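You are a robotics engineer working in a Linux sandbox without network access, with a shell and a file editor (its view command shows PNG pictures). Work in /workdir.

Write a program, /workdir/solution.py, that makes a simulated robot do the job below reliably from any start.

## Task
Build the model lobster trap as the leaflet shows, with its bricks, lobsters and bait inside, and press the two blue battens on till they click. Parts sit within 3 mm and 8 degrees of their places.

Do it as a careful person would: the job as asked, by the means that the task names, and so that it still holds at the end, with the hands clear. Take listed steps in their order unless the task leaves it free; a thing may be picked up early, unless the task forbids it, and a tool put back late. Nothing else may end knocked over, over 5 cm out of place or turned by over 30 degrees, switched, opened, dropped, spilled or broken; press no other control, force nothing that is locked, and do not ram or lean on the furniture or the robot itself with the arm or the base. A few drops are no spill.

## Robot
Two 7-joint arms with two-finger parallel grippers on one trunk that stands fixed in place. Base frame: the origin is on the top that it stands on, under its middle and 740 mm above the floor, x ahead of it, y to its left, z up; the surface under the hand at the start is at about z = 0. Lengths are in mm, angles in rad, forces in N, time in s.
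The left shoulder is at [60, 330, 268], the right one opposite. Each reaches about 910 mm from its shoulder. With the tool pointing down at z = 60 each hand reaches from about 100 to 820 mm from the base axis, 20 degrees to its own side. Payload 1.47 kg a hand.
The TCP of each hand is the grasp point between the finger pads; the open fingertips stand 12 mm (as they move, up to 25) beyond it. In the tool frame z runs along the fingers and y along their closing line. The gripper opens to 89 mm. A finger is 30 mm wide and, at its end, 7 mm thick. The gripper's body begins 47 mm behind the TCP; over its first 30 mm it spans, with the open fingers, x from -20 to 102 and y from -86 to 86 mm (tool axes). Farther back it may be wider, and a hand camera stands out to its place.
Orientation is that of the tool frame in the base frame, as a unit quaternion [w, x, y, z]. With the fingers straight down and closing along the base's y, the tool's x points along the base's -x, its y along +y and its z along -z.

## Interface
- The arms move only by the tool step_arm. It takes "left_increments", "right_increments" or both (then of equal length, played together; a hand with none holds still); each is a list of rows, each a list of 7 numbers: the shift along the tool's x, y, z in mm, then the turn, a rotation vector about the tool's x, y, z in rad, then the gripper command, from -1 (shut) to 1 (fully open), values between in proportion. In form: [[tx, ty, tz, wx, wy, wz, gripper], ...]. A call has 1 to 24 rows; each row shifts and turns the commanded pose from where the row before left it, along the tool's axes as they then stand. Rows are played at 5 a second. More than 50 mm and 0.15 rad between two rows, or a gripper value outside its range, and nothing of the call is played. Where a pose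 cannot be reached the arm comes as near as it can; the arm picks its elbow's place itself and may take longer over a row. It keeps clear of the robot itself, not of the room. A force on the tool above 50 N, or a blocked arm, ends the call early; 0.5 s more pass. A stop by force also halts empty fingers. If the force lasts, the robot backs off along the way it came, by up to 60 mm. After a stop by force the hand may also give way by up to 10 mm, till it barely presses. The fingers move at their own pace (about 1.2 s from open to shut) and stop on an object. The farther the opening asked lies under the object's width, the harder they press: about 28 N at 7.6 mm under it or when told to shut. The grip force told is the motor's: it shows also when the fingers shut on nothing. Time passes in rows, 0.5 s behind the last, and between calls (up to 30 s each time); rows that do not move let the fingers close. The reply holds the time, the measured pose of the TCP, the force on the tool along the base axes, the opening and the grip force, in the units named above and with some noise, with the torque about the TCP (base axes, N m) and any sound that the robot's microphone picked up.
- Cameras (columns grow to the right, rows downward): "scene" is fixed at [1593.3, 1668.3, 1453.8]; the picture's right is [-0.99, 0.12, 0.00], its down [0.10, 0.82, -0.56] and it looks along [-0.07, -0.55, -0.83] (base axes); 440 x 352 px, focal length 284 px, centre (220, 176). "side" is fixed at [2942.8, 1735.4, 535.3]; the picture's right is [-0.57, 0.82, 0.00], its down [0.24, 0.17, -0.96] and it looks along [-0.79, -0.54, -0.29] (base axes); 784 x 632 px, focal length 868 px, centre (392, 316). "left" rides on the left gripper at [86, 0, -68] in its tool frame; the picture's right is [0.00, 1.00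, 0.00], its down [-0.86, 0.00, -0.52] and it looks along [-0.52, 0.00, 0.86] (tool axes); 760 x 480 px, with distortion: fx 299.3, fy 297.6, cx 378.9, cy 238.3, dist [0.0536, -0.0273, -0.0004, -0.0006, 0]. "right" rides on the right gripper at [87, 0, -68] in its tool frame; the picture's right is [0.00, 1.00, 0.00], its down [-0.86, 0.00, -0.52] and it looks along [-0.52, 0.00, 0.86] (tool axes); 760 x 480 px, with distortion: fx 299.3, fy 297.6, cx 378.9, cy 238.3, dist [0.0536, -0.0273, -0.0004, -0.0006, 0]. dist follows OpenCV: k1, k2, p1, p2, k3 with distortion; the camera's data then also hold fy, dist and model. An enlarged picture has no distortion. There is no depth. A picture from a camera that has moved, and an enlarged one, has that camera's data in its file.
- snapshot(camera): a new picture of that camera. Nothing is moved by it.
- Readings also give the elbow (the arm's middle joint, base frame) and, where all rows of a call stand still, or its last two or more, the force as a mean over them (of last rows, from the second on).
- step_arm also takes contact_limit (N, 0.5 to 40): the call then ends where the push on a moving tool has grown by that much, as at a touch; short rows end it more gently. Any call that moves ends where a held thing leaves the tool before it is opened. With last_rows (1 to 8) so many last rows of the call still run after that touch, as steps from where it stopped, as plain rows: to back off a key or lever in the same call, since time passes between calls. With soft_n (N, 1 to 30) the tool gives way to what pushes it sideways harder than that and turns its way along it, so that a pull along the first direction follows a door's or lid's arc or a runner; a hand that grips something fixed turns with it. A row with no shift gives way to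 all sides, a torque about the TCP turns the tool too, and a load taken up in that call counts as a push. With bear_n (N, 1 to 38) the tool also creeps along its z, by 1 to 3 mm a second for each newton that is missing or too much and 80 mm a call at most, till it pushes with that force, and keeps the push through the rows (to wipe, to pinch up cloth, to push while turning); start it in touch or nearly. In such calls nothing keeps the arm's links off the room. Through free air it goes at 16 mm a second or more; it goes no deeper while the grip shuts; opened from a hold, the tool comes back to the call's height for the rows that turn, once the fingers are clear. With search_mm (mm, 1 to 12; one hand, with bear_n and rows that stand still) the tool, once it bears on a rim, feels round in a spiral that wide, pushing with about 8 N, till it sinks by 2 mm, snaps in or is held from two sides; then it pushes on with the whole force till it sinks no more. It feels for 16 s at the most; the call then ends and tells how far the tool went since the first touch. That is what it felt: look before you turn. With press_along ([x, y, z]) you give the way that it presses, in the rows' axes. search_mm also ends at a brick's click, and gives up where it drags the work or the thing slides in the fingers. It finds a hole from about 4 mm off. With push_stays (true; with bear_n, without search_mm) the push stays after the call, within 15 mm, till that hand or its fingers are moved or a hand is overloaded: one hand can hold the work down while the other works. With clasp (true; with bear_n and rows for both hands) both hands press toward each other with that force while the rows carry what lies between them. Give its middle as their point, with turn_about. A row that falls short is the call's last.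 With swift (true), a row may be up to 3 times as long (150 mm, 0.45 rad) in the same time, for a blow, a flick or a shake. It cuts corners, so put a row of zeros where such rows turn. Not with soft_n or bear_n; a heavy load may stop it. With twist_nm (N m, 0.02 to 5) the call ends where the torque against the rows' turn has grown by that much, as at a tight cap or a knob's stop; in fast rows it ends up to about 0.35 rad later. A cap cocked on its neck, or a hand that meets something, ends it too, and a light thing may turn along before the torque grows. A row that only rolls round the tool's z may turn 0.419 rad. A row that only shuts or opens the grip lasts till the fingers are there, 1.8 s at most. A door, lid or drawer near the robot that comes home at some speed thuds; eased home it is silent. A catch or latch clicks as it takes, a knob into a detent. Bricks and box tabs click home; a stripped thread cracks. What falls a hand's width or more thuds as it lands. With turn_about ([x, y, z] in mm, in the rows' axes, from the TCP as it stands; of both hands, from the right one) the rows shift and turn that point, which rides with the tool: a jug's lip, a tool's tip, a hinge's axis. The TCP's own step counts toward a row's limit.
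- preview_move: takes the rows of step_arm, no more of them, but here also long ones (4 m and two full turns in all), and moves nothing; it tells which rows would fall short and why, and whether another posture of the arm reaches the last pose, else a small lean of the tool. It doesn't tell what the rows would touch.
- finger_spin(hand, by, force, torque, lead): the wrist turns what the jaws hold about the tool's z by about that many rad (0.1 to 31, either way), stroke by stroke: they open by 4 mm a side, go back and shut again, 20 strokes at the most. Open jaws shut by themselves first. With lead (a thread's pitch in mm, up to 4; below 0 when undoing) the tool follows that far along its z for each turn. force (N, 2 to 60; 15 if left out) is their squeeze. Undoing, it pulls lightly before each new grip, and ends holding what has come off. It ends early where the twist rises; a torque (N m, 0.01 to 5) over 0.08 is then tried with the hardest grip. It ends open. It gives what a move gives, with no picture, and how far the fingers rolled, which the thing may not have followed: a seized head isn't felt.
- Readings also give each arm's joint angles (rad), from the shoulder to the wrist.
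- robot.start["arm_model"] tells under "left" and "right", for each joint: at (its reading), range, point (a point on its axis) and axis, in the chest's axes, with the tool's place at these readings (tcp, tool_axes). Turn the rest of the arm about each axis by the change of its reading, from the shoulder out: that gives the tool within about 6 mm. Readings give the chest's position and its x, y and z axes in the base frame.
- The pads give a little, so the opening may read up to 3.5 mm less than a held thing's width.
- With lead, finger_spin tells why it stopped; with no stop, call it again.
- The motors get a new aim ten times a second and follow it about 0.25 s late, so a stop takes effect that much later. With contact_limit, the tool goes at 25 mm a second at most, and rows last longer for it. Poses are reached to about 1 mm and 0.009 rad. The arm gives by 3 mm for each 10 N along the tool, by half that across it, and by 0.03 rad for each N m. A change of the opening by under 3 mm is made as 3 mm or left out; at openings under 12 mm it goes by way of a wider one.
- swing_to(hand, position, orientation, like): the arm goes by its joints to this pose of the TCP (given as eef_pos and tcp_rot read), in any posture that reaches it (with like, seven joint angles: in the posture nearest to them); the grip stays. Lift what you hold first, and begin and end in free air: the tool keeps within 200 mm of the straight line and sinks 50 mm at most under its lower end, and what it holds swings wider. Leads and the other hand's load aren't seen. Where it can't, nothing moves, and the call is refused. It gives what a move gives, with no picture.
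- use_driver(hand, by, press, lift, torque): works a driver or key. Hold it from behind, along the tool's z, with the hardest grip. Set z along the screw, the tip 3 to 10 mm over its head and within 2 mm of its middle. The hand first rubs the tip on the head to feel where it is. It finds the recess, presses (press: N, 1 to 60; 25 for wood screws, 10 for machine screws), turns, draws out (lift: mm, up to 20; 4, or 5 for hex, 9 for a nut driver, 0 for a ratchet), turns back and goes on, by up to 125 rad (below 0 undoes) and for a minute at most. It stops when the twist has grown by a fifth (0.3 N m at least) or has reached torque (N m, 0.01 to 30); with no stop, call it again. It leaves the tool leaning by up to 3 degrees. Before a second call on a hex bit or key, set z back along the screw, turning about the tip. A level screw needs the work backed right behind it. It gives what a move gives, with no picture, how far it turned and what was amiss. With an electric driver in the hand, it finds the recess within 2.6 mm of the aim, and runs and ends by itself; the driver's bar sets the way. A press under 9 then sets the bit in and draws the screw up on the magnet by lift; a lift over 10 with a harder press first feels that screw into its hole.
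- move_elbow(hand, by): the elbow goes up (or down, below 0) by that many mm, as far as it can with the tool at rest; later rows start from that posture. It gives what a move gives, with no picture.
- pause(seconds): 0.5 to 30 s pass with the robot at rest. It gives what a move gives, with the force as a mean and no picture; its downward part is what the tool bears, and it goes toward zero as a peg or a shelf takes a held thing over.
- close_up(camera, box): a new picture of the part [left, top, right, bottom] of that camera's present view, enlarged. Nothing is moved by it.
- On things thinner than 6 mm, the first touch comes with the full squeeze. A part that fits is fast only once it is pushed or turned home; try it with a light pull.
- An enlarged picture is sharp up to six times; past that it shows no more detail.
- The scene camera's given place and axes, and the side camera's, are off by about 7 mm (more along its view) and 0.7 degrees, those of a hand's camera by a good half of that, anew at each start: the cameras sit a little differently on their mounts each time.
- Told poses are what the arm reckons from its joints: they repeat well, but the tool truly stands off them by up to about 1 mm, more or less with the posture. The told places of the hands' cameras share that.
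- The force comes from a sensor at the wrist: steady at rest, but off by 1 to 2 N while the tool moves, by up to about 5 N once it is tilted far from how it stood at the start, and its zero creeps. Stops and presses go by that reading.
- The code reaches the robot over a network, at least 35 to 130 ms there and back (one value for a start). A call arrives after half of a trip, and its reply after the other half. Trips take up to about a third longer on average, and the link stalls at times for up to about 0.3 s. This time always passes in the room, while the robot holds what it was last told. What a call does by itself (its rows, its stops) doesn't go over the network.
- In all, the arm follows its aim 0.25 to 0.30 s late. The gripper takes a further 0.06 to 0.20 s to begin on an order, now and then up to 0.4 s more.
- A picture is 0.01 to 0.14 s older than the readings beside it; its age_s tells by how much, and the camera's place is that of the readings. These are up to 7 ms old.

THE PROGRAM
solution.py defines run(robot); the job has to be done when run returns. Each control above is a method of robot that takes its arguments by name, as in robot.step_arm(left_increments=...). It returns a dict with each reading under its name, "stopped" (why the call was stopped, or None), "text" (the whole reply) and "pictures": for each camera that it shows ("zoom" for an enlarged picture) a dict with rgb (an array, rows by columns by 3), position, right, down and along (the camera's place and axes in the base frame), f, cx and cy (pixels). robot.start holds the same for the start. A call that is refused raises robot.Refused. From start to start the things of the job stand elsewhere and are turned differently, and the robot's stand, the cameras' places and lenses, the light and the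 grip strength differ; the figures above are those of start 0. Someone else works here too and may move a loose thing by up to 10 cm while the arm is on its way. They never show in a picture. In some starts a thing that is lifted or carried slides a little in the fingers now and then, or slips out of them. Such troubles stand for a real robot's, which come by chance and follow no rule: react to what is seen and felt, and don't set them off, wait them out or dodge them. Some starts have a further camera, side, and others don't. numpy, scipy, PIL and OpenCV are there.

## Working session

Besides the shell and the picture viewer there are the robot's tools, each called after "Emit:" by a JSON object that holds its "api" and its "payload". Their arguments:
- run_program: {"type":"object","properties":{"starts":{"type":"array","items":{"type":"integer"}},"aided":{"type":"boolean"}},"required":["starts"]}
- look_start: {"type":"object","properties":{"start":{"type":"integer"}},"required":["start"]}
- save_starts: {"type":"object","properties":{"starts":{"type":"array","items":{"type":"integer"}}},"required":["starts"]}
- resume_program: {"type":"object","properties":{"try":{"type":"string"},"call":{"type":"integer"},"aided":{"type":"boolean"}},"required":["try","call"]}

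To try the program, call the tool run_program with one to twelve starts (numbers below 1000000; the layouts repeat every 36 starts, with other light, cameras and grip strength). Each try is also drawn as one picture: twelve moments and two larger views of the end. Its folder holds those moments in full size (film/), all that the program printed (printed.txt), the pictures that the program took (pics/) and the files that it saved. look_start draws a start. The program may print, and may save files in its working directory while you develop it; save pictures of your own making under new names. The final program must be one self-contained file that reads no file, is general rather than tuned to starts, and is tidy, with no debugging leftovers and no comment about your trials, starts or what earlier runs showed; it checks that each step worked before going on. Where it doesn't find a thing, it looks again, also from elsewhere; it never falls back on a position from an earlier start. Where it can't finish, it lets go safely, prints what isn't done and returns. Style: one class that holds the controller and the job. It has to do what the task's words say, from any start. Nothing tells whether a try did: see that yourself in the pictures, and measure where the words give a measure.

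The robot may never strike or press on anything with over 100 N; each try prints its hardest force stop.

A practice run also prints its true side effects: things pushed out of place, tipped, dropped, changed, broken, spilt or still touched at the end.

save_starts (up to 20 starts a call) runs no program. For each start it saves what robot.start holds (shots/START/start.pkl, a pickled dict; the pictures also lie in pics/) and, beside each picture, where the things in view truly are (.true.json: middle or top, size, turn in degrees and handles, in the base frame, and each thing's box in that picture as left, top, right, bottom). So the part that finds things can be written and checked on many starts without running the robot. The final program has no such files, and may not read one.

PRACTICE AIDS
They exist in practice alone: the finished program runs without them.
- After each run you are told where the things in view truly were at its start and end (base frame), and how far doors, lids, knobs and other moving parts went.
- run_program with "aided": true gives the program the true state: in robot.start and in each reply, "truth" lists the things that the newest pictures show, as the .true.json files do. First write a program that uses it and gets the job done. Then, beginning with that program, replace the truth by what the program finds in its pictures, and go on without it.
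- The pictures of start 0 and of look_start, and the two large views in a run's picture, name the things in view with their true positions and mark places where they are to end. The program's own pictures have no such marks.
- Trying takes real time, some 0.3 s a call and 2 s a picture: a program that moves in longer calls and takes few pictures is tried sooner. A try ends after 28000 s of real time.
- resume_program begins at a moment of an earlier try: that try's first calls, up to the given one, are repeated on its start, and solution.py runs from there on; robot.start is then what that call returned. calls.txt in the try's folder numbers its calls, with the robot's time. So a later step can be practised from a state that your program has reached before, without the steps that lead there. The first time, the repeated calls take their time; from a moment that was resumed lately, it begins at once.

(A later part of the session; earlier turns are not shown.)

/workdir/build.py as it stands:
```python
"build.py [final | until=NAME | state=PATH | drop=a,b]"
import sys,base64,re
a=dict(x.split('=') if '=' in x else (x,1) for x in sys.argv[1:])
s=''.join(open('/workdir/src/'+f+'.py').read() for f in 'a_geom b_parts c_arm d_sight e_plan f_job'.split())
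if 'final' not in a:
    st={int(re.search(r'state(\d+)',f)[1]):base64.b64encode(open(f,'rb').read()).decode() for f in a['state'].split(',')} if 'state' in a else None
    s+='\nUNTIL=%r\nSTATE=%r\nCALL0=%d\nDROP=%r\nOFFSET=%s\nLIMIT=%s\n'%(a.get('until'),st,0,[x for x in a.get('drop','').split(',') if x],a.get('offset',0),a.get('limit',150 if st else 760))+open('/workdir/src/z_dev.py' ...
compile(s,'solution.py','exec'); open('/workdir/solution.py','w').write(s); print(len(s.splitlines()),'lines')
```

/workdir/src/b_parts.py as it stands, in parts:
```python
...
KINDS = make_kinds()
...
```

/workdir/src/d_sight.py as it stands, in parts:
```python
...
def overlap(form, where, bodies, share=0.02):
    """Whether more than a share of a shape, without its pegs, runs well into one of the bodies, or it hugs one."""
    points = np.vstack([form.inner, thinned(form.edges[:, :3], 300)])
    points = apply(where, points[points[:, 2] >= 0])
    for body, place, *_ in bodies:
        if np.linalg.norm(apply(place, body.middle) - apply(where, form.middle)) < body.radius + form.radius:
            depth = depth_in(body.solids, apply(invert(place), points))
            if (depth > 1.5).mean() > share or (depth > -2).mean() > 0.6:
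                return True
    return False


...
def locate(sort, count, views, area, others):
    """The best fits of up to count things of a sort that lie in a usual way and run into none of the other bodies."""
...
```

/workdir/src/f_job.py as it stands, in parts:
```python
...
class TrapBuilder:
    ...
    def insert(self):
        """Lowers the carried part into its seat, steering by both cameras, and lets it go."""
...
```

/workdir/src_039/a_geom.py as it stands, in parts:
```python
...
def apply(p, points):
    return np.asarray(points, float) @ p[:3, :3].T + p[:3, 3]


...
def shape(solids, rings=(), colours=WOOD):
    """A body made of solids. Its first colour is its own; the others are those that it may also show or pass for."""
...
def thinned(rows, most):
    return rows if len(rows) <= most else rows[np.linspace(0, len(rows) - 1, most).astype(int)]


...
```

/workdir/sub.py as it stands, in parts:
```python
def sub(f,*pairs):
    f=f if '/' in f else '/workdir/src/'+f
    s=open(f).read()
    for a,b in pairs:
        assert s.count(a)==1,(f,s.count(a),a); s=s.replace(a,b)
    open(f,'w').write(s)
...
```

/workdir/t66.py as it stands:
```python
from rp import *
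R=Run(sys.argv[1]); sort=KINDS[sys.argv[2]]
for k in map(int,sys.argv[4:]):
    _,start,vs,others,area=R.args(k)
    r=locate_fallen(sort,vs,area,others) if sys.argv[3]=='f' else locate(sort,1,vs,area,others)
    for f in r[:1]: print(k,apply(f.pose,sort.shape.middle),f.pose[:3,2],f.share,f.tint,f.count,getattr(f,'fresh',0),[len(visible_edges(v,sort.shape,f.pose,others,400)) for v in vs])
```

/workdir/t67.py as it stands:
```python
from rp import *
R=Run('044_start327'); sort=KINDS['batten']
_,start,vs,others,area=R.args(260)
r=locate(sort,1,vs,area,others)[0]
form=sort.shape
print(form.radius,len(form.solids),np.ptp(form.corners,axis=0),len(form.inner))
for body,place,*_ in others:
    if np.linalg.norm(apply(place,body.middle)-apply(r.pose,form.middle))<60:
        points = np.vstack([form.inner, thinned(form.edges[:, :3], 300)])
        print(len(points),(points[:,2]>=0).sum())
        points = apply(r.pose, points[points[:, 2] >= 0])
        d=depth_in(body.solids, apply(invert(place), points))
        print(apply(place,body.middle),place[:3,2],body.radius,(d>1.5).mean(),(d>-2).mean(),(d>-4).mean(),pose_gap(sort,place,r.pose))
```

```bash
cd /workdir && cat src/b_parts.py
```

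```text
# ---------------------------------------------------------------- the kit (each part's origin lies where it is seated)

SIDES = (-1, 1)
PEGS = (-54, -18, 18, 54)
TRAY_TOP = 18


def floor_shape():
    solids = [box((-129, 129), span(35.5 * n, 31), (0, 5)) for n in range(-2, 3)]
    solids += [box(span(x, 24), (-y, y), (5, 20)) for x, y in ((-115, 90), (0, 72), (115, 90))]
    for x, y, outer, inner, top in ((-57.4, 53, (67.3, 35.6), (57.6, 25.4), 11), (56, 36, (39.8, 22), (27, 9.3), 15)):
        for middle in (-y, y):
            for s in SIDES:
                solids += [box(span(x, outer[0]), (middle + s * inner[1] / 2, middle + s * outer[1] / 2), (5, top)),
                           box((x + s * inner[0] / 2, x + s * outer[0] / 2), span(middle, outer[1]), (5, top))]
    holes = [(x, s * y) for s in SIDES for x, y in ((-115, 80), (-115, 58), (0, 58), (115, 58), (115, 80))]
    return shape(solids + [lathe(-57.5, 0, [(2, 5), (2, 44), (1, 46)], 8)], [ring(x, y, 20, 3.8) for x, y in holes])


def posts(apart, thickness, height):
    return [part for x in (-apart, apart) for part in (box(span(x, 14), span(0, thickness), (0, height)),
                                                       lathe(x, 0, [(2.2, -12), (3.5, -9.5), (3.5, 0)], 12))]


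def frame_shape(rails, pegs, rings):
    return shape(posts(58, 16, 68) + [box((-68, 68), (-8, 8), (68, 82))] + [box((-51, 51), (-2, 2), z) for z in rails]
                 + [lathe(x, 0, [(2.5, 82), (2.5, 96), (1.5, 98)], 12) for x in pegs], rings)


def bevelled(length, width, height, bevel=0.28):
    """A block whose outline is a little smaller than its faces, since its edges are rounded."""
    return box(span(0, length - 2 * bevel), span(0, width - 2 * bevel), (bevel, height - bevel))


def strip_shape(length, width, height, holes, radius, colours):
    rings = [ring(x, 0, z, radius, facing, 0.7) for x in holes for z, facing in ((height, 1), (0, -1))]
    return shape([bevelled(length, width, height)], rings, colours)


def lobster_shape():
    solids = [blob((3.1, 0, 7.8), (17, 10.6, 6.9)), blob((-16.3, 0, 6.1), (6.3, 9.4, 6.4)),
              blob((-22.3, 0, 5.3), (6.3, 8.8, 5.5)), blob((-28.3, 0, 4.5), (6.3, 8.2, 4.7)),
              blob((-35.3, 0, 2.4), (5.6, 11.2, 2.6)), box((-12, 12), (-3.9, 3.9), (-9, 2))]
    for s in SIDES:
        solids += [blob((17, s * 11.4, 3.8), (8, 2.6, 2.8), s * 0.75),
                   blob((30.4, s * 15.8, 4.8), (11, 6, 4.6), s * -0.22)]
    return shape(solids, colours=("lobster", "brick"))


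def buoy_shape():
    profiles = ([(2, -10), (3, -8), (3, 0)], [(7, 0), (7, 12.3)], [(3, 69.5), (3, 80)],
                [(11.8, 12.3), (15, 18), (15, 42), (12.3, 54.5), (4.5, 69.5)])
    return shape([lathe(0, 0, profile) for profile in profiles], colours=("buoy", "paper", "wood"))


def leaflet_shape():
    sheet = solid([(x - back, y, z) for x, z in ((0, 0), (-152, 270)) for y in (-210, 210) for back in (0, 3)], 6)
    backing = solid([(x - back, y, z) for x, z in ((-3, 3), (-143, 252)) for y in (-200, 200) for back in (0, 16)])
    backing.edges = backing.edges[:0]  # it has no edges to show; it tells a drawing of a part from the part itself
    return shape([sheet, backing, box((-193, 0), (-210, 210), (0, 2), 6)], colours=("paper",))


def half_turns(form, axes):
    """The moves that map a shape onto itself: none, and half turns about axes through its middle."""
    return [pose()] + [pose(form.middle) @ pose(axes=turn(axis * np.pi)) @ pose(-form.middle) for axis in axes]


def lying(form, turns, supports=(0, TRAY_TOP)):
    """The poses of a shape that is turned so and lies on the table or a tray."""
    return [pose(Z * (z - (form.corners @ turn(vector)[2]).min()), turn(vector)) for vector in turns for z in supports]


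def grip(axis, width, face, slides, target=None, firm=True):
    """A way to pinch a part: the closing axis, the width there, the box that the pinched faces span, the shifts of
    the fingers that may be tried, the point that they are best centred on, and whether the part can be fitted so."""
    ticks = [np.linspace(low, high, int((high - low) / 1.5) + 1) for low, high in face]
    points = np.stack(np.meshgrid(*ticks), -1).reshape(-1, 3)
    target = points.mean(0) if target is None else target
    return Record(axis=axis, width=width, points=points, slides=slides, target=target, firm=firm)


def kind(name, form, seats=(), flips=(), usual=(), rests=(), grips=(), entry=0.0, round_=False, net=None, tilt=54):
    """A sort of thing: its seats in the trap, the axes of its like turns, how it usually lies, the turns in which it
    can be laid on the table, its grips, and the height over its seat at which it starts to engage. A net is a solid
    that stops the fingers but hides nothing; tilt is how far (degrees) a hand that holds the thing may lean."""
    skin = np.vstack([thinned(form.edges[:, :3], 900)] + ([surface([net], 4)] if net else []))
    return Record(name=name, shape=form, seats=list(seats), flips=half_turns(form, flips), usual=list(usual),
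                  rests=lying(form, rests, [0]), grips=grips, entry=entry, round=round_, skin=skin,
                  tilt=np.radians(tilt))


def make_kinds():
    level, side, end = Z * 0, X * np.pi / 2, Y * np.pi / 2
    slotted, across, middle = [pose(Z * TRAY_TOP)], np.pi / 2, (0, 0)
    near, far = (0, -5, 5, -10, 10), (0, -8, 8, -16, 16, -28, 28, -42, 42)
    tray = shape([box((-164.5, 164.5), (-134.5, 134.5), (0, TRAY_TOP), 5)], colours=("tray",))
    tray.inner = thinned(tray.edges[:, :3], 60) * (0.95, 0.94, 0) + Z * (TRAY_TOP - 2)
    bead = shape([lathe(0, 0, [(8, 0), (12, 4), (12, 20), (6, 28)], 24)],
                 [ring(0, 0, 28, 2.7, 1, 0.7), ring(0, 0, 0, 2.7, -1, 0.7)], ("bead", "brick"))
    brick = shape([bevelled(56, 24, 18)], colours=("brick", "lobster"))
    panel = shape(posts(115, 11, 80) + [box((-108, 108), (-2.5, 2.5), (z, z + 16)) for z in (4, 34, 64)])
    end_frame, net_frame = frame_shape([(6, 22), (37, 53)], PEGS, []), frame_shape([(0, 4)], [], [ring(0, 0, 82, 3.3)])
    lath = strip_shape(256, 18, 8, (-115, 115), 3.05, WOOD)
    batten = strip_shape(136, 16, 10, PEGS, 2.8, ("batten",))
    lobster, buoy = lobster_shape(), buoy_shape()
    bars = [grip(Y, 16, ((-64, 64), middle, (68, 82)), far)]
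    bars += [grip(Y, 16, (span(x, 14), middle, (0, 40)), near, firm=False) for x in (-58, 58)]
    uprights = [grip(X, 14, ((x, x), (-8, 8), (0, 50)), far[:7], firm=False) for x in (-58, 58)]

    def edgewise(low, high, length=50, thickness=4):
        return grip(Z, high - low, ((-length, length), span(0, thickness), ((low + high) / 2,) * 2), far)

    def by_the_end(length, width, height):
        return grip(Y, width, ((length / 2 - 26, length / 2), middle, (0, height)), near + (-20,), firm=False)

    return {sort.name: sort for sort in (
        kind("floor", floor_shape(), usual=[pose()]),
        kind("leaflet", leaflet_shape(), usual=[pose()]),
        kind("tray", tray, flips=[Z], usual=[pose()]),
        kind("bead", bead, [pose((-57.5, 0, 5))], [], lying(bead, [level]), [level, end],
             [grip(Y, 24, ((-3, 3), middle, (4, 20)), near)], 41, True),
        kind("lobster", lobster, [pose((56, s * 36, 15)) for s in SIDES], [], slotted, [level],
             [grip(Y, 21, ((-18, 6), middle, (3, 12)), (0, -2, 2), np.array([-8, 0, 7.5])),
              grip(Y, 43, ((23, 35), middle, (2, 8)), near, firm=False)]
             + [grip(turn(X * roll) @ Y, width, (length, middle, height), near, firm=False) for roll in (-0.5, 0, 0.5)
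                for width, length, height in ((21, (-14, 8), (4, 11)), (20, (-38, -16), (1, 7)))], 9, tilt=70),
        kind("brick", brick, [pose((-57.4, s * 53, 5)) for s in SIDES], [X, Y, Z], lying(brick, [level, side]), [level],
             [grip(Y, 24, ((-28, 28), middle, (0, 18)), far[:7]), grip(X, 56, (middle, (-12, 12), (0, 18)), near),
              grip(Z, 18, ((-28, 28), (-12, 12), (9, 9)), far[:7])], 6),
        kind("side panel", panel, [pose((0, s * 80, 20)) for s in SIDES], [Z], slotted, [side],
             [grip(Y, 5, ((-64, 64), middle, (z, z + 16)), far) for z in (64, 4)]
             + [edgewise(z, z + 16, 64, 5) for z in (4, 34, 64)], 12),
        kind("end frame", end_frame, [pose((s * 115, 0, 20), yaw=across) for s in SIDES], [Z], slotted, [side],
             bars + uprights + [edgewise(6, 22), edgewise(37, 53)], 12),
        kind("net frame", net_frame, [pose((0, 0, 20), yaw=across)], [Z], slotted, [side],
             bars + uprights + [edgewise(68, 82, 50, 16), edgewise(0, 82, 50, 16)], 12,
             net=box((-51, 51), (-3, 3), (4, 68))),
        kind("lath", lath, [pose((0, y, 102)) for y in PEGS], [X, Y, Z], [pose(Z * 26)], [level],
             [grip(Y, 18, ((-64, 64), middle, (0, 8)), far), edgewise(0, 8, 64, 18), by_the_end(256, 18, 8)], 16),
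        kind("buoy", buoy, [pose((0, 0, 102))], [], slotted + lying(buoy, [end]), [end],
             [grip(Y, 30, ((-3, 3), middle, (18, 42)), near)], 10, True),
        kind("batten", batten, [pose((s * 115, 0, 112), yaw=across) for s in SIDES], [X, Y, Z],
             lying(batten, [level]), [level],
             [grip(Y, 16, ((-64, 64), middle, (0, 10)), far), edgewise(0, 10, 64, 16), by_the_end(136, 16, 10)], 7))}


KINDS = make_kinds()
# a batten looks the same from both faces, but clicks only with one of them up
SIDED_BATTEN = Record(**{**vars(KINDS["batten"]), "flips": half_turns(KINDS["batten"].shape, [Z])})
# in the order of the leaflet's steps
PARTS = ("bead", "lobster", "brick", "side panel", "end frame", "net frame", "lath", "buoy", "batten")
```

```bash
cd /workdir && grep -n "def shape" -A22 src/a_geom.py; grep -n "def solid" -A22 src/a_geom.py; grep -n "overlap(" src/*.py
```

```text
130:def shape(solids, rings=(), colours=WOOD):
131-    """A body made of solids. Its first colour is its own; the others are those that it may also show or pass for."""
132-    corners = np.vstack([s.corners for s in solids])
133-    size = np.ptp(corners, axis=0)
134-    inner = [s.corners.mean(0) + (s.corners - s.corners.mean(0)) * share for s in solids for share in (0.3, 0.6)]
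135-    return Record(solids=solids, corners=corners, edges=np.vstack([s.edges for s in solids] + list(rings)),
136-                  colours=colours, hue=colours[:1], inner=thinned(np.vstack(inner), 150),
137-                  middle=corners.min(0) + size / 2, radius=np.linalg.norm(size) / 2)
138-
139-
140-def joined(bodies):
141-    """One shape from several, given as (shape, pose)."""
142-    def moved(rows, where):
143-        return np.c_[apply(where, rows[:, :3]), (rows[:, 3:12].reshape(-1, 3) @ where[:3, :3].T).reshape(-1, 9),
144-                     rows[:, 12:]]
145-
146-    solids = [Record(corners=apply(where, s.corners), planes=s.planes @ invert(where), edges=np.zeros((0, 14)))
147-              for form, where in bodies for s in form.solids]
148-    return shape(solids, [moved(form.edges, where) for form, where in bodies])
149-
150-
151-def thinned(rows, most):
152-    return rows if len(rows) <= most else rows[np.linspace(0, len(rows) - 1, most).astype(int)]
80:def solid(corners, spacing=2.5):
81-    """A convex solid with points along its edges.
82-
83-    An edge point is a row: place, tangent, the two face normals, whether the edge is sharp (smooth ones show only
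84-    as outlines) and how far it lies sunk under its face.
85-    """
86-    hull = ConvexHull(corners)
87-    normals = hull.equations[:, :3]
88-    rows = []
89-    for i, (face, neighbours) in enumerate(zip(hull.simplices, hull.neighbors)):
90-        for k, j in enumerate(neighbours):
91-            bend = normals[i] @ normals[j]
92-            if j > i and bend < 0.9999:
93-                a, b = hull.points[np.delete(face, k)]
94-                length = np.linalg.norm(b - a)
95-                count = max(1, int(round(length / spacing)))
96-                rows += [np.r_[a + (b - a) * (n + 0.5) / count, (b - a) / length, normals[i], normals[j],
97-                               bend < 0.75, 0] for n in range(count)]
98-    planes = hull.equations[np.unique(hull.equations.round(4), axis=0, return_index=True)[1]]
99-    return Record(corners=hull.points[hull.vertices], planes=planes, edges=np.array(rows))
100-
101-
102-def box(x, y, z, spacing=2.5):
src/d_sight.py:374:def overlap(form, where, bodies, share=0.02):
src/d_sight.py:469:                if not overlap(form, where, others):
src/d_sight.py:487:        if not overlap(form, fit.pose, others + [(form, earlier.pose) for earlier in chosen], share):
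src/f_job.py:489:                        not overlap(sort.shape, fit.pose, added):
```

```bash
cd /workdir && python - <<'E'
from sub import *
sub('d_sight.py',('''    """Whether more than a share of a shape, without its pegs, runs well into one of the bodies, or it hugs one."""
    points = np.vstack([form.inner, thinned(form.edges[:, :3], 300)])
''','''    """Whether more than a share of a shape, without its pegs, runs well into one of the bodies, or it hugs one,
    or has its middle in one of its own sort."""
    points = np.vstack([form.middle, form.inner, thinned(form.edges[:, :3], 300)])
'''),('''            if (depth > 1.5).mean() > share or (depth > -2).mean() > 0.6:
''','''            if (depth > 1.5).mean() > share or (depth > -2).mean() > 0.6 or (body is form and depth[0] > 0):
'''))
E
python build.py && python t66.py 044_start327 batten l 260; echo ---; python - <<'E'
import sys; sys.path.insert(0,'/workdir')
from rp import *
for k,s in KINDS.items(): print(k,s.shape.middle)
E
awk 'length>120' src/[a-f]_*.py
```

```text
2751 lines
260 [119.93 214.32  23.55] [ 0.35 -0.37  0.86] 0.9070420344566009 0.996078431372549 321 0 [168, 0, 119]
---
floor [ 0.  0. 23.]
leaflet [-96.5   0.  135. ]
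tray [0. 0. 9.]
bead [ 0.  0. 14.]
lobster [0.12 0.   2.85]
brick [0. 0. 9.]
side panel [ 0.  0. 34.]
end frame [ 0.  0. 43.]
net frame [ 0.  0. 35.]
lath [0. 0. 4.]
buoy [ 0.  0. 35.]
batten [0. 0. 5.]
```

```bash
cd /workdir && cat >> t67.py <<'E'
print([b is form for b,*_ in others if abs(b.radius-form.radius)<.01])
others=[(form if abs(b.radius-form.radius)<.01 else b,p,g) for b,p,g in others]
print([(apply(f.pose,form.middle),f.share) for f in locate(sort,1,vs,area,others)])
E
python t67.py; cat rp.py | head -40
```

```text
68.32185009204595 1 [135.44  15.44   9.44] 16
316 316
[121.04 212.88  22.98] [ 0. -0.  1.] 68.32185009204595 0.12341772151898735 0.5791139240506329 0.9525316455696202 6.900387479329473
[False]
[(array([518.57,  44.3 ,  22.71]), np.float64(0.11721882076896599))]
"offline access to a run: R=Run('010_start0'); R.view(n); R.fits[k]; R.show(k)"
import sys,pickle,json,glob,time
exec(''.join(open('/workdir/src/'+f+'.py').read() for f in 'a_geom b_parts c_arm d_sight e_plan f_job'.split()))
np.set_printoptions(precision=2,suppress=True,linewidth=170); cv2.setNumThreads(1)
class Run:
    def __init__(s,name):
        s.dir='/workdir/runs/'+name; s.files=sorted(glob.glob('/workdir/keep/'+name+'/*_zoom.png') or glob.glob(s.dir+'/pics/*_zoom.png'),key=lambda f:int(f.split('/')[-1].split('_')[0])); s.meta={}; s.fits=[]; s.poses={}
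        U=pickle.Unpickler(open(s.dir+'/fits.pkl','rb'))
        try:
            while 1:
                r=U.load()
                if isinstance(r,tuple): s.fits.append(r); s.poses.update({x[0]:x[1] for x in r[2] if x[0] not in s.poses})
                else: s.meta[r.n]=r
        except (EOFError,pickle.UnpicklingError): pass
        s.files=s.files[len(s.files)-len(s.meta):]
    def view(s,n,where=None,cast=(0,0)):
        m=s.meta[n]; rgb=cv2.imread(s.files[n])[:,:,::-1].copy(); v=view_of(dict(m.picture,rgb=rgb),m.blockers); v.rgb=rgb; v.n=n; v.cast=cast
        v.hand=min(zip(HANDS,m.blockers),key=lambda b:np.linalg.norm((b[1][1]@CAMERA-v.told)[:3,3]))[0]
        v.pose=where if where is not None else s.poses.get(n,v.told); return v
    def state(s,k=None):
        fs=sorted(glob.glob(s.dir+'/state*.pkl'),key=lambda f:int(f.split('state')[-1][:-4])); d=pickle.load(open(fs[0] if k is None else s.dir+'/state%d.pkl'%k,'rb'))
        b=TrapBuilder.__new__(TrapBuilder); b.arm,b.mount,b.aim,b.opening,b.load=d['arm'],d['mount'],d['aim'],d['opening'],None
        b.bare_table=np.unpackbits(d['bare'])[:np.prod(d['bshape'])].reshape(d['bshape'])>0
        b.table=d.get('table'); b.pushed=np.zeros(3)
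        b.focus,b.shunned,b.clicked,b.jostled=MEETING,[],False,False; b.readings=d.get('readings') or fake_readings(b)
        b.things=[Record(sort=SIDED_BATTEN if t[4:]==(True,) else KINDS[t[0]],pose=t[1],seat=None if t[2] is None else min(KINDS[t[0]].seats,key=lambda e:np.linalg.norm((e-t[2])[:2,3])),stray=t[3:4]==(True,)) for t in d['things']]; b.floor=next(t for t in b.things if t.sort.name=='floor')
        b.assembly=joined([(t.sort.shape,invert(b.floor.pose)@t.pose) for t in b.built()]); return b
    def args(s,k):
        form,start,vs,others,sigma,f=s.fits[k]; return form,start,[s.view(*x) for x in vs],others,sigma
    def show(s,*ks):
        ims=[]
        for k in ks:
            form,start,vs,others,sigma=s.args(k); ims+=[draw(v,[(form,s.fits[k][5].pose)],others) for v in vs]
        montage(ims)
def fake_readings(b):
    r={}
    for h in HANDS:
        x,y,z,w=Rotation.from_matrix(b.aim[h][:3,:3]).as_quat()
        r.update({h+'_tcp_rot':[w,x,y,z],h+'_eef_pos':b.aim[h][:3,3],h+'_joint angles':postures(b.arm[h],b.aim[h][None])[0][0],h+'_finger_gap':b.opening[h]})
    return r
```

```bash
cd /workdir && python build.py && cp -r src src_045 && df -h /workdir | tail -1 && cat keep.sh bs.sh
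```

```text
2751 lines
/dev/vda        252G   34G   48G  41% /
#!/bin/bash
# keeps copies of the runs' pictures
cd /workdir; mkdir -p keep; for d in runs/*_start*; do n=$(basename $d); [ -f $d/fits.pkl ] && [ ! -d keep/$n ] && ls $d/pics/*_zoom.png >/dev/null 2>&1 && mkdir keep/$n && cp $d/pics/*_zoom.png keep/$n/; done; du -sh keep
for r in runs/$1_*; do echo -n "${r#*start}:" $(grep -c "DONE" $r/log.txt) d$(grep -c "FORCED DROP" $r/log.txt) s$(grep -c "slipped" $r/log.txt) l$(grep -o "leant on something, up to [0-9]*" $r/log.txt | awk '{printf "%s,",$6}') "| "; done; echo
```

Emit:
{"api": "run_program", "payload": {"starts": [334,335,336,337,338,339,340,341,342,343,344,345], "aided": true}}

```text
start 334: the program ran to its end; ended at 985 s after 499 calls; force stops 0; side effects: none; picture: runs/045_start334/film.png
truly, at the start (base frame, mm): trap floor middle [473.0, -33.0, 23.0], turned 90.0 degrees; side panel middle [438.0, -322.0, 52.0], turned 87.0 degrees; side panel middle [388.0, -319.0, 52.0], turned 87.0 degrees; top lath middle [634.0, -332.0, 30.0], turned 87.0 degrees; top lath middle [588.0, -330.0, 30.0], turned 87.0 degrees; top lath middle [542.0, -328.0, 30.0], turned 87.0 degrees; top lath middle [496.0, -325.0, 30.0], turned 87.0 degrees; end frame middle [410.0, 168.0, 61.0], turned 88.0 degrees; end frame middle [414.0, 257.0, 61.0], turned 88.0 degrees; net frame middle [412.0, 212.0, 53.0], turned 88.0 degrees; ballast brick middle [681.0, 381.0, 22.0], turned 152.0 degrees; toy lobster middle [611.0, 184.0, 21.0], turned 88.0 degrees; ballast brick middle [528.0, 238.0, 27.0], turned 5.0 degrees; toy lobster middle [616.0, 294.0, 21.0], turned 88.0 degrees; bait bead middle [547.0, 322.0, 32.0], turned 88.0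 degrees; model buoy middle [549.0, 372.0, 53.0], turned 88.0 degrees
truly, at the end (base frame, mm): trap floor middle [473.0, -34.0, 23.0], turned 90.0 degrees; side panel middle [553.0, -34.0, 55.0], turned 90.0 degrees; side panel middle [394.0, -33.0, 55.0], turned 90.0 degrees; top lath middle [455.0, -33.0, 107.0], turned 90.0 degrees; top lath middle [491.0, -34.0, 107.0], turned 90.0 degrees; top lath middle [527.0, -34.0, 107.0], turned 90.0 degrees; top lath middle [419.0, -33.0, 107.0], turned 90.0 degrees; end frame middle [473.0, -149.0, 64.0], turned -90.0 degrees; end frame middle [474.0, 81.0, 64.0], turned 90.0 degrees; net frame middle [473.0, -34.0, 56.0], turned -90.0 degrees; ballast brick middle [420.0, -91.0, 15.0], turned 90.0 degrees; toy lobster middle [438.0, 22.0, 19.0], turned 90.0 degrees; ballast brick middle [526.0, -91.0, 15.0], turned -91.0 degrees; toy lobster middle [509.0, 22.0, 19.0], turned 90.0 degrees; bait bead middle [474.0, -91.0, 20.0], turned 68.0 degrees; model buoy middle [473.0, -34.0, 138.0], turned 88.0 degrees

start 335: the program ran to its end; ended at 867 s after 456 calls; force stops 0; side effects: none; picture: runs/045_start335/film.png
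truly, at the start (base frame, mm): trap floor middle [539.0, 86.0, 23.0], turned -3.0 degrees; side panel middle [429.0, -203.0, 52.0], turned 97.0 degrees; side panel middle [379.0, -209.0, 52.0], turned 97.0 degrees; top lath middle [624.0, -180.0, 30.0], turned 97.0 degrees; top lath middle [578.0, -185.0, 30.0], turned 97.0 degrees; top lath middle [532.0, -191.0, 30.0], turned 97.0 degrees; top lath middle [487.0, -196.0, 30.0], turned 97.0 degrees; end frame middle [435.0, 265.0, 61.0], turned 90.0 degrees; end frame middle [435.0, 355.0, 61.0], turned 90.0 degrees; net frame middle [435.0, 310.0, 53.0], turned 90.0 degrees; ballast brick middle [560.0, 270.0, 27.0], turned 90.0 degrees; toy lobster middle [635.0, 290.0, 21.0], turned 90.0 degrees; ballast brick middle [560.0, 355.0, 27.0], turned 90.0 degrees; toy lobster middle [635.0, 400.0, 21.0], turned 90.0 degrees; bait bead middle [565.0, 425.0, 32.0], turned 90.0 degrees; model buoy middle [565.0, 475.0, 53.0], turned 90.0 degrees
truly, at the end (base frame, mm): trap floor middle [539.0, 86.0, 23.0], turned -3.0 degrees; side panel middle [535.0, 7.0, 55.0], turned -3.0 degrees; side panel middle [543.0, 166.0, 55.0], turned 177.0 degrees; top lath middle [541.0, 140.0, 107.0], turned 177.0 degrees; top lath middle [538.0, 68.0, 107.0], turned -2.0 degrees; top lath middle [540.0, 104.0, 107.0], turned -3.0 degrees; top lath middle [536.0, 32.0, 107.0], turned -3.0 degrees; end frame middle [654.0, 81.0, 64.0], turned 177.0 degrees; end frame middle [424.0, 91.0, 64.0], turned 177.0 degrees; net frame middle [539.0, 86.0, 56.0], turned 178.0 degrees; ballast brick middle [479.0, 36.0, 15.0], turned -3.0 degrees; toy lobster middle [594.0, 48.0, 19.0], turned -3.0 degrees; ballast brick middle [484.0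, 142.0, 15.0], turned -2.0 degrees; toy lobster middle [597.0, 120.0, 19.0], turned -2.0 degrees; bait bead middle [481.0, 89.0, 20.0], turned 155.0 degrees; model buoy middle [539.0, 86.0, 138.0], turned 116.0 degrees

start 336: the program ran to its end; ended at 928 s after 471 calls; force stops 0; side effects: none; picture: runs/045_start336/film.png
truly, at the start (base frame, mm): trap floor middle [491.0, -45.0, 23.0], turned 88.0 degrees; side panel middle [437.0, -347.0, 52.0], turned 88.0 degrees; side panel middle [387.0, -345.0, 52.0], turned 88.0 degrees; top lath middle [633.0, -354.0, 30.0], turned 88.0 degrees; top lath middle [587.0, -352.0, 30.0], turned 88.0 degrees; top lath middle [541.0, -351.0, 30.0], turned 88.0 degrees; top lath middle [495.0, -349.0, 30.0], turned 88.0 degrees; end frame middle [440.0, 162.0, 61.0], turned 91.0 degrees; end frame middle [439.0, 252.0, 61.0], turned 91.0 degrees; net frame middle [440.0, 207.0, 53.0], turned 91.0 degrees; ballast brick middle [565.0, 170.0, 27.0], turned 91.0 degrees; toy lobster middle [640.0, 191.0, 21.0], turned 91.0 degrees; ballast brick middle [564.0, 255.0, 27.0], turned 91.0 degrees; toy lobster middle [638.0, 301.0, 21.0], turned 91.0 degrees; bait bead middle [581.0, 350.0, 32.0], turned 64.0 degrees; model buoy middle [639.0, 478.0, 15.0], turned -105.0 degrees
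truly, at the end (base frame, mm): trap floor middle [491.0, -45.0, 23.0], turned 88.0 degrees; side panel middle [571.0, -47.0, 55.0], turned 88.0 degrees; side panel middle [411.0, -42.0, 55.0], turned 88.0 degrees; top lath middle [472.0, -44.0, 107.0], turned 88.0 degrees; top lath middle [509.0, -45.0, 107.0], turned 88.0 degrees; top lath middle [545.0, -46.0, 107.0], turned 88.0 degrees; top lath middle [437.0, -43.0, 107.0], turned 88.0 degrees; end frame middle [488.0, -160.0, 64.0], turned -92.0 degrees; end frame middle [495.0, 70.0, 64.0], turned 88.0 degrees; net frame middle [491.0, -45.0, 56.0], turned -91.0 degrees; ballast brick middle [436.0, -100.0, 15.0], turned 89.0 degrees; toy lobster middle [456.0, 12.0, 19.0], turned 89.0 degrees; ballast brick middle [543.0, -105.0, 15.0], turned 88.0 degrees; toy lobster middle [528.0, 10.0, 19.0], turned 88.0 degrees; bait bead middle [489.0, -103.0, 20.0], turned 36.0 degrees; model buoy middle [492.0, -45.0, 138.0], turned 133.0 degrees

start 337: the program ran to its end; ended at 1009 s after 520 calls; force stops 0; side effects: none; picture: runs/045_start337/film.png
truly, at the start (base frame, mm): trap floor middle [486.0, 71.0, 23.0], turned 83.0 degrees; side panel middle [436.0, -226.0, 52.0], turned 91.0 degrees; side panel middle [386.0, -227.0, 52.0], turned 91.0 degrees; top lath middle [632.0, -224.0, 30.0], turned 91.0 degrees; top lath middle [586.0, -224.0, 30.0], turned 91.0 degrees; top lath middle [540.0, -225.0, 30.0], turned 91.0 degrees; top lath middle [494.0, -226.0, 30.0], turned 91.0 degrees; end frame middle [435.0, 265.0, 61.0], turned 90.0 degrees; end frame middle [435.0, 355.0, 61.0], turned 90.0 degrees; net frame middle [435.0, 310.0, 53.0], turned 90.0 degrees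; ballast brick middle [560.0, 270.0, 27.0], turned 90.0 degrees; toy lobster middle [635.0, 290.0, 21.0], turned 90.0 degrees; ballast brick middle [560.0, 355.0, 27.0], turned 90.0 degrees; toy lobster middle [635.0, 400.0, 21.0], turned 90.0 degrees; bait bead middle [543.0, 419.0, 32.0], turned -107.0 degrees; model buoy middle [619.0, 472.0, 33.0], turned 20.0 degrees
truly, at the end (base frame, mm): trap floor middle [486.0, 70.0, 23.0], turned 83.0 degrees; side panel middle [565.0, 60.0, 55.0], turned 83.0 degrees; side panel middle [407.0, 81.0, 55.0], turned 83.0 degrees; top lath middle [539.0, 63.0, 107.0], turned 83.0 degrees; top lath middle [468.0, 72.0, 107.0], turned 83.0 degrees; top lath middle [433.0, 76.0, 107.0], turned 83.0 degrees; top lath middle [504.0, 68.0, 107.0], turned 83.0 degrees; end frame middle [500.0, 184.0, 64.0], turned 83.0 degrees; end frame middle [472.0, -44.0, 64.0], turned -97.0 degrees; net frame middle [486.0, 70.0, 56.0], turned 83.0 degrees; ballast brick middle [531.0, 6.0, 15.0], turned 83.0 degrees; toy lobster middle [458.0, 130.0, 19.0], turned 83.0 degrees; ballast brick middle [426.0, 19.0, 15.0], turned 83.0 degrees; toy lobster middle [529.0, 121.0, 19.0], turned 83.0 degrees; bait bead middle [479.0, 13.0, 20.0], turned -112.0 degrees; model buoy middle [486.0, 70.0, 138.0], turned 128.0 degrees

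start 338: the program ran to its end; ended at 860 s after 458 calls; force stops 0; side effects: none; picture: runs/045_start338/film.png
truly, at the start (base frame, mm): trap floor middle [490.0, 58.0, 23.0], turned 91.0 degrees; side panel middle [442.0, -240.0, 52.0], turned 93.0 degrees; side panel middle [392.0, -242.0, 52.0], turned 93.0 degrees; top lath middle [638.0, -231.0, 30.0], turned 93.0 degrees; top lath middle [592.0, -233.0, 30.0], turned 93.0 degrees; top lath middle [546.0, -235.0, 30.0], turned 93.0 degrees; top lath middle [500.0, -237.0, 30.0], turned 93.0 degrees; end frame middle [435.0, 265.0, 61.0], turned 90.0 degrees; end frame middle [435.0, 355.0, 61.0], turned 90.0 degrees; net frame middle [435.0, 310.0, 53.0], turned 90.0 degrees; ballast brick middle [560.0, 270.0, 27.0], turned 90.0 degrees; toy lobster middle [635.0, 290.0, 21.0], turned 90.0 degrees; ballast brick middle [560.0, 355.0, 27.0], turned 90.0 degrees; toy lobster middle [635.0, 400.0, 21.0], turned 90.0 degrees; bait bead middle [531.0, 428.0, 32.0], turned -101.0 degrees; model buoy middle [565.0, 475.0, 53.0], turned 90.0 degrees
truly, at the end (base frame, mm): trap floor middle [490.0, 58.0, 23.0], turned 91.0 degrees; side panel middle [570.0, 60.0, 55.0], turned 91.0 degrees; side panel middle [410.0, 57.0, 55.0], turned 91.0 degrees; top lath middle [508.0, 58.0, 107.0], turned 91.0 degrees; top lath middle [436.0, 57.0, 107.0], turned 91.0 degrees; top lath middle [472.0, 57.0, 107.0], turned 91.0 degrees; top lath middle [545.0, 59.0, 107.0], turned 91.0 degrees; end frame middle [493.0, -57.0, 64.0], turned -89.0 degrees; end frame middle [488.0, 173.0, 64.0], turned 91.0 degrees; net frame middle [490.0, 58.0, 56.0], turned 91.0 degrees; ballast brick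 middle [439.0, -1.0, 15.0], turned 91.0 degrees; toy lobster middle [453.0, 113.0, 19.0], turned 92.0 degrees; ballast brick middle [545.0, 1.0, 15.0], turned 91.0 degrees; toy lobster middle [525.0, 115.0, 19.0], turned 91.0 degrees; bait bead middle [492.0, 1.0, 20.0], turned -31.0 degrees; model buoy middle [490.0, 58.0, 138.0], turned 152.0 degrees

start 339: the program ran to its end; ended at 996 s after 423 calls; force stops 0; side effects: none; picture: runs/045_start339/film.png
truly, at the start (base frame, mm): trap floor middle [525.0, 55.0, 23.0], turned 89.0 degrees; side panel middle [432.0, -228.0, 52.0], turned 90.0 degrees; side panel middle [382.0, -228.0, 52.0], turned 90.0 degrees; top lath middle [628.0, -229.0, 30.0], turned 90.0 degrees; top lath middle [582.0, -229.0, 30.0], turned 90.0 degrees; top lath middle [536.0, -229.0, 30.0], turned 90.0 degrees; top lath middle [490.0, -229.0, 30.0], turned 90.0 degrees; end frame middle [435.0, 265.0, 61.0], turned 90.0 degrees; end frame middle [435.0, 355.0, 61.0], turned 90.0 degrees; net frame middle [435.0, 310.0, 53.0], turned 90.0 degrees; ballast brick middle [543.0, 200.0, 12.0], turned -174.0 degrees; toy lobster middle [635.0, 290.0, 21.0], turned 90.0 degrees; ballast brick middle [560.0, 355.0, 27.0], turned 90.0 degrees; toy lobster middle [635.0, 400.0, 21.0], turned 90.0 degrees; bait bead middle [565.0, 425.0, 32.0], turned 90.0 degrees; model buoy middle [636.0, 472.0, 33.0], turned 43.0 degrees
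truly, at the end (base frame, mm): trap floor middle [525.0, 55.0, 23.0], turned 89.0 degrees; side panel middle [446.0, 57.0, 55.0], turned 89.0 degrees; side panel middle [605.0, 53.0, 55.0], turned -91.0 degrees; top lath middle [628.0, -229.0, 30.0], turned 90.0 degrees; top lath middle [582.0, -229.0, 30.0], turned 90.0 degrees; top lath middle [536.0, -229.0, 30.0], turned 90.0 degrees; top lath middle [490.0, -229.0, 30.0], turned 90.0 degrees; end frame middle [523.0, -60.0, 64.0], turned -91.0 degrees; end frame middle [435.0, 355.0, 61.0], turned 90.0 degrees; net frame middle [435.0, 310.0, 53.0], turned 90.0 degrees; ballast brick middle [470.0, -2.0, 15.0], turned 88.0 degrees; toy lobster middle [491.0, 111.0, 19.0], turned 89.0 degrees; ballast brick middle [577.0, -5.0, 15.0], turned 89.0 degrees; toy lobster middle [563.0, 110.0, 19.0], turned 89.0 degrees; bait bead middle [524.0, -3.0, 20.0], turned 132.0 degrees; model buoy middle [636.0, 472.0, 33.0], turned 43.0 degrees
Stopped because the end frame isn't where it was. Not fitted: end frame, net frame, lath, lath, lath, lath, buoy, batten, batten.

start 340: the program ran to its end; ended at 875 s after 463 calls; force stops 0; side effects: none; picture: runs/045_start340/film.png
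truly, at the start (base frame, mm): trap floor middle [522.0, -24.0, 23.0], turned 85.0 degrees; side panel middle [445.0, -336.0, 52.0], turned 86.0 degrees; side panel middle [395.0, -332.0, 52.0], turned 86.0 degrees; top lath middle [641.0, -351.0, 30.0], turned 86.0 degrees; top lath middle [595.0, -347.0, 30.0], turned 86.0 degrees; top lath middle [549.0, -344.0, 30.0], turned 86.0 degrees; top lath middle [503.0, -340.0, 30.0], turned 86.0 degrees; end frame middle [435.0, 165.0, 61.0], turned 90.0 degrees; end frame middle [435.0, 255.0, 61.0], turned 90.0 degrees; net frame middle [435.0, 210.0, 53.0], turned 90.0 degrees; ballast brick middle [560.0, 170.0, 27.0], turned 90.0 degrees; toy lobster middle [635.0, 190.0, 21.0], turned 90.0 degrees; ballast brick middle [560.0, 255.0, 27.0], turned 90.0 degrees; toy lobster middle [635.0, 300.0, 21.0], turned 90.0 degrees; bait bead middle [565.0, 325.0, 32.0], turned 90.0 degrees; model buoy middle [565.0, 375.0, 53.0], turned 90.0 degrees
truly, at the end (base frame, mm): trap floor middle [521.0, -25.0, 23.0], turned 85.0 degrees; side panel middle [601.0, -32.0, 55.0], turned 85.0 degrees; side panel middle [441.0, -18.0, 55.0], turned 85.0 degrees; top lath middle [467.0, -19.0, 107.0], turned -95.0 degrees; top lath middle [504.0, -23.0, 107.0], turned 85.0 degrees; top lath middle [575.0, -29.0, 107.0], turned 85.0 degrees; top lath middle [539.0, -26.0, 107.0], turned 85.0 degrees; end frame middle [511.0, -139.0, 64.0], turned 85.0 degrees; end frame middle [532.0, 90.0, 64.0], turned 85.0 degrees; net frame middle [521.0, -24.0, 56.0], turned 85.0 degrees; ballast brick middle [463.0, -77.0, 15.0], turned 85.0 degrees; toy lobster middle [490.0, 34.0, 19.0], turned 85.0 degrees; ballast brick middle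 [569.0, -87.0, 15.0], turned 85.0 degrees; toy lobster middle [562.0, 28.0, 19.0], turned 85.0 degrees; bait bead middle [516.0, -82.0, 20.0], turned -135.0 degrees; model buoy middle [521.0, -25.0, 138.0], turned -131.0 degrees

start 341: the program ran to its end; ended at 1188 s after 567 calls; force stops 0; side effects: none; picture: runs/045_start341/film.png
truly, at the start (base frame, mm): trap floor middle [530.0, 76.0, 23.0], turned 90.0 degrees; side panel middle [431.0, -219.0, 52.0], turned 91.0 degrees; side panel middle [381.0, -220.0, 52.0], turned 91.0 degrees; top lath middle [627.0, -216.0, 30.0], turned 91.0 degrees; top lath middle [581.0, -217.0, 30.0], turned 91.0 degrees; top lath middle [535.0, -218.0, 30.0], turned 91.0 degrees; top lath middle [489.0, -218.0, 30.0], turned 91.0 degrees; end frame middle [428.0, 265.0, 61.0], turned 94.0 degrees; end frame middle [422.0, 355.0, 61.0], turned 94.0 degrees; net frame middle [425.0, 310.0, 53.0], turned 94.0 degrees; ballast brick middle [468.0, 535.0, 12.0], turned -174.0 degrees; toy lobster middle [626.0, 303.0, 21.0], turned 94.0 degrees; ballast brick middle [553.0, 327.0, 27.0], turned -7.0 degrees; toy lobster middle [618.0, 413.0, 21.0], turned 94.0 degrees; bait bead middle [547.0, 433.0, 32.0], turned 94.0 degrees; model buoy middle [544.0, 483.0, 53.0], turned 94.0 degrees
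truly, at the end (base frame, mm): trap floor middle [531.0, 75.0, 23.0], turned 90.0 degrees; side panel middle [611.0, 75.0, 55.0], turned -90.0 degrees; side panel middle [451.0, 75.0, 55.0], turned 90.0 degrees; top lath middle [477.0, 75.0, 107.0], turned 90.0 degrees; top lath middle [513.0, 75.0, 107.0], turned 90.0 degrees; top lath middle [550.0, 75.0, 107.0], turned 90.0 degrees; top lath middle [586.0, 75.0, 107.0], turned 90.0 degrees; end frame middle [532.0, -40.0, 64.0], turned -90.0 degrees; end frame middle [531.0, 190.0, 64.0], turned 90.0 degrees; net frame middle [531.0, 75.0, 56.0], turned 90.0 degrees; ballast brick middle [478.0, 18.0, 15.0], turned 90.0 degrees; toy lobster middle [567.0, 131.0, 19.0], turned 90.0 degrees; ballast brick middle [584.0, 18.0, 15.0], turned 90.0 degrees; toy lobster middle [495.0, 131.0, 19.0], turned 89.0 degrees; bait bead middle [531.0, 17.0, 20.0], turned -82.0 degrees; model buoy middle [531.0, 75.0, 138.0], turned 4.0 degrees

start 342: the program ran to its end; ended at 898 s after 458 calls; force stops 0; side effects: none; picture: runs/045_start342/film.png
truly, at the start (base frame, mm): trap floor middle [502.0, -49.0, 23.0], turned 89.0 degrees; side panel middle [443.0, -337.0, 52.0], turned 85.0 degrees; side panel middle [393.0, -333.0, 52.0], turned 85.0 degrees; top lath middle [638.0, -356.0, 30.0], turned 85.0 degrees; top lath middle [592.0, -351.0, 30.0], turned 85.0 degrees; top lath middle [546.0, -347.0, 30.0], turned 85.0 degrees; top lath middle [501.0, -343.0, 30.0], turned 85.0 degrees; end frame middle [445.0, 162.0, 61.0], turned 93.0 degrees; end frame middle [441.0, 252.0, 61.0], turned 93.0 degrees; net frame middle [443.0, 207.0, 53.0], turned 93.0 degrees; ballast brick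 middle [551.0, 149.0, 27.0], turned 101.0 degrees; toy lobster middle [644.0, 198.0, 21.0], turned 93.0 degrees; ballast brick middle [566.0, 258.0, 27.0], turned 93.0 degrees; toy lobster middle [638.0, 307.0, 21.0], turned 93.0 degrees; bait bead middle [567.0, 328.0, 32.0], turned 93.0 degrees; model buoy middle [564.0, 378.0, 53.0], turned 93.0 degrees
truly, at the end (base frame, mm): trap floor middle [503.0, -49.0, 23.0], turned 89.0 degrees; side panel middle [583.0, -50.0, 55.0], turned 89.0 degrees; side panel middle [423.0, -47.0, 55.0], turned 89.0 degrees; top lath middle [450.0, -47.0, 107.0], turned 89.0 degrees; top lath middle [522.0, -49.0, 107.0], turned 89.0 degrees; top lath middle [557.0, -50.0, 107.0], turned 89.0 degrees; top lath middle [486.0, -48.0, 107.0], turned 89.0 degrees; end frame middle [501.0, -164.0, 64.0], turned 89.0 degrees; end frame middle [506.0, 66.0, 64.0], turned 89.0 degrees; net frame middle [503.0, -49.0, 56.0], turned -91.0 degrees; ballast brick middle [555.0, -108.0, 15.0], turned 89.0 degrees; toy lobster middle [540.0, 6.0, 19.0], turned 89.0 degrees; ballast brick middle [449.0, -105.0, 15.0], turned 89.0 degrees; toy lobster middle [468.0, 8.0, 19.0], turned 89.0 degrees; bait bead middle [502.0, -106.0, 20.0], turned -100.0 degrees; model buoy middle [503.0, -49.0, 138.0], turned 118.0 degrees

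start 343: the program ran to its end; ended at 896 s after 454 calls; force stops 0; side effects: none; picture: runs/045_start343/film.png
truly, at the start (base frame, mm): trap floor middle [503.0, -40.0, 23.0], turned 96.0 degrees; side panel middle [428.0, -332.0, 52.0], turned 87.0 degrees; side panel middle [378.0, -330.0, 52.0], turned 87.0 degrees; top lath middle [624.0, -343.0, 30.0], turned 87.0 degrees; top lath middle [578.0, -340.0, 30.0], turned 87.0 degrees; top lath middle [532.0, -338.0, 30.0], turned 87.0 degrees; top lath middle [486.0, -335.0, 30.0], turned 87.0 degrees; end frame middle [441.0, 163.0, 61.0], turned 88.0 degrees; end frame middle [444.0, 253.0, 61.0], turned 88.0 degrees; net frame middle [442.0, 208.0, 53.0], turned 88.0 degrees; ballast brick middle [551.0, 141.0, 27.0], turned -151.0 degrees; toy lobster middle [642.0, 182.0, 21.0], turned 88.0 degrees; ballast brick middle [569.0, 249.0, 27.0], turned 88.0 degrees; toy lobster middle [645.0, 292.0, 21.0], turned 88.0 degrees; bait bead middle [548.0, 305.0, 32.0], turned 106.0 degrees; model buoy middle [557.0, 462.0, 15.0], turned -4.0 degrees
truly, at the end (base frame, mm): trap floor middle [504.0, -40.0, 23.0], turned 95.0 degrees; side panel middle [583.0, -33.0, 55.0], turned 95.0 degrees; side panel middle [424.0, -48.0, 55.0], turned 95.0 degrees; top lath middle [450.0, -45.0, 107.0], turned 95.0 degrees; top lath middle [521.0, -39.0, 107.0], turned 95.0 degrees; top lath middle [486.0, -42.0, 107.0], turned 95.0 degrees; top lath middle [557.0, -35.0, 107.0], turned 95.0 degrees; end frame middle [514.0, -154.0, 64.0], turned 95.0 degrees; end frame middle [493.0, 74.0, 64.0], turned -85.0 degrees; net frame middle [504.0, -40.0, 56.0], turned -85.0 degrees;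 ballast brick middle [562.0, -93.0, 15.0], turned 95.0 degrees; toy lobster middle [534.0, 19.0, 19.0], turned 96.0 degrees; ballast brick middle [457.0, -102.0, 15.0], turned 95.0 degrees; toy lobster middle [463.0, 12.0, 19.0], turned 95.0 degrees; bait bead middle [509.0, -98.0, 20.0], turned -87.0 degrees; model buoy middle [504.0, -40.0, 138.0], turned 177.0 degrees

start 344: the program ran to its end; ended at 1018 s after 510 calls; force stops 0; side effects: none; picture: runs/045_start344/film.png
truly, at the start (base frame, mm): trap floor middle [503.0, 18.0, 23.0], turned 86.0 degrees; side panel middle [429.0, -284.0, 52.0], turned 83.0 degrees; side panel middle [379.0, -277.0, 52.0], turned 83.0 degrees; top lath middle [623.0, -309.0, 30.0], turned 83.0 degrees; top lath middle [578.0, -303.0, 30.0], turned 83.0 degrees; top lath middle [532.0, -297.0, 30.0], turned 83.0 degrees; top lath middle [486.0, -291.0, 30.0], turned 83.0 degrees; end frame middle [435.0, 215.0, 61.0], turned 90.0 degrees; end frame middle [435.0, 305.0, 61.0], turned 90.0 degrees; net frame middle [435.0, 260.0, 53.0], turned 90.0 degrees; ballast brick middle [560.0, 220.0, 27.0], turned 90.0 degrees; toy lobster middle [635.0, 240.0, 21.0], turned 90.0 degrees; ballast brick middle [560.0, 291.0, 27.0], turned -15.0 degrees; toy lobster middle [635.0, 350.0, 21.0], turned 90.0 degrees; bait bead middle [565.0, 375.0, 32.0], turned 90.0 degrees; model buoy middle [565.0, 425.0, 53.0], turned 90.0 degrees
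truly, at the end (base frame, mm): trap floor middle [504.0, 18.0, 23.0], turned 86.0 degrees; side panel middle [583.0, 12.0, 55.0], turned 85.0 degrees; side panel middle [424.0, 24.0, 55.0], turned 85.0 degrees; top lath middle [486.0, 19.0, 107.0], turned -95.0 degrees; top lath middle [449.0, 23.0, 107.0], turned -95.0 degrees; top lath middle [522.0, 16.0, 107.0], turned -95.0 degrees; top lath middle [558.0, 14.0, 107.0], turned -95.0 degrees; end frame middle [513.0, 132.0, 64.0], turned 85.0 degrees; end frame middle [494.0, -97.0, 64.0], turned -95.0 degrees; net frame middle [504.0, 18.0, 56.0], turned 85.0 degrees; ballast brick middle [447.0, -36.0, 15.0], turned 85.0 degrees; toy lobster middle [544.0, 71.0, 19.0], turned 86.0 degrees; ballast brick middle [553.0, -43.0, 15.0], turned -95.0 degrees; toy lobster middle [473.0, 77.0, 19.0], turned 86.0 degrees; bait bead middle [500.0, -40.0, 20.0], turned -73.0 degrees; model buoy middle [504.0, 18.0, 138.0], turned -85.0 degrees

start 345: the program ran to its end; ended at 1229 s after 575 calls; force stops 0; side effects: none; picture: runs/045_start345/film.png
truly, at the start (base frame, mm): trap floor middle [550.0, -111.0, 23.0], turned -168.0 degrees; side panel middle [439.0, -421.0, 52.0], turned 91.0 degrees; side panel middle [389.0, -422.0, 52.0], turned 91.0 degrees; top lath middle [635.0, -418.0, 30.0], turned 91.0 degrees; top lath middle [589.0, -418.0, 30.0], turned 91.0 degrees; top lath middle [543.0, -419.0, 30.0], turned 91.0 degrees; top lath middle [497.0, -420.0, 30.0], turned 91.0 degrees; end frame middle [435.0, 65.0, 61.0], turned 90.0 degrees; end frame middle [435.0, 155.0, 61.0], turned 90.0 degrees; net frame middle [435.0, 110.0, 53.0], turned 90.0 degrees; ballast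 brick middle [560.0, 70.0, 27.0], turned 90.0 degrees; toy lobster middle [635.0, 90.0, 21.0], turned 90.0 degrees; ballast brick middle [559.0, 175.0, 27.0], turned -99.0 degrees; toy lobster middle [635.0, 200.0, 21.0], turned 90.0 degrees; bait bead middle [576.0, 236.0, 32.0], turned 114.0 degrees; model buoy middle [623.0, 279.0, 33.0], turned -135.0 degrees
truly, at the end (base frame, mm): trap floor middle [552.0, -111.0, 23.0], turned -168.0 degrees; side panel middle [536.0, -33.0, 55.0], turned 12.0 degrees; side panel middle [569.0, -189.0, 55.0], turned -168.0 degrees; top lath middle [556.0, -129.0, 107.0], turned 12.0 degrees; top lath middle [548.0, -94.0, 107.0], turned 12.0 degrees; top lath middle [563.0, -164.0, 107.0], turned -168.0 degrees; top lath middle [541.0, -58.0, 107.0], turned 12.0 degrees; end frame middle [665.0, -87.0, 64.0], turned 12.0 degrees; end frame middle [440.0, -135.0, 64.0], turned 12.0 degrees; net frame middle [553.0, -111.0, 56.0], turned 12.0 degrees; ballast brick middle [619.0, -151.0, 15.0], turned -168.0 degrees; toy lobster middle [504.0, -158.0, 19.0], turned -168.0 degrees; ballast brick middle [598.0, -47.0, 15.0], turned 12.0 degrees; toy lobster middle [490.0, -88.0, 19.0], turned -168.0 degrees; bait bead middle [609.0, -100.0, 20.0], turned 156.0 degrees; model buoy middle [553.0, -111.0, 138.0], turned 3.0 degrees
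```

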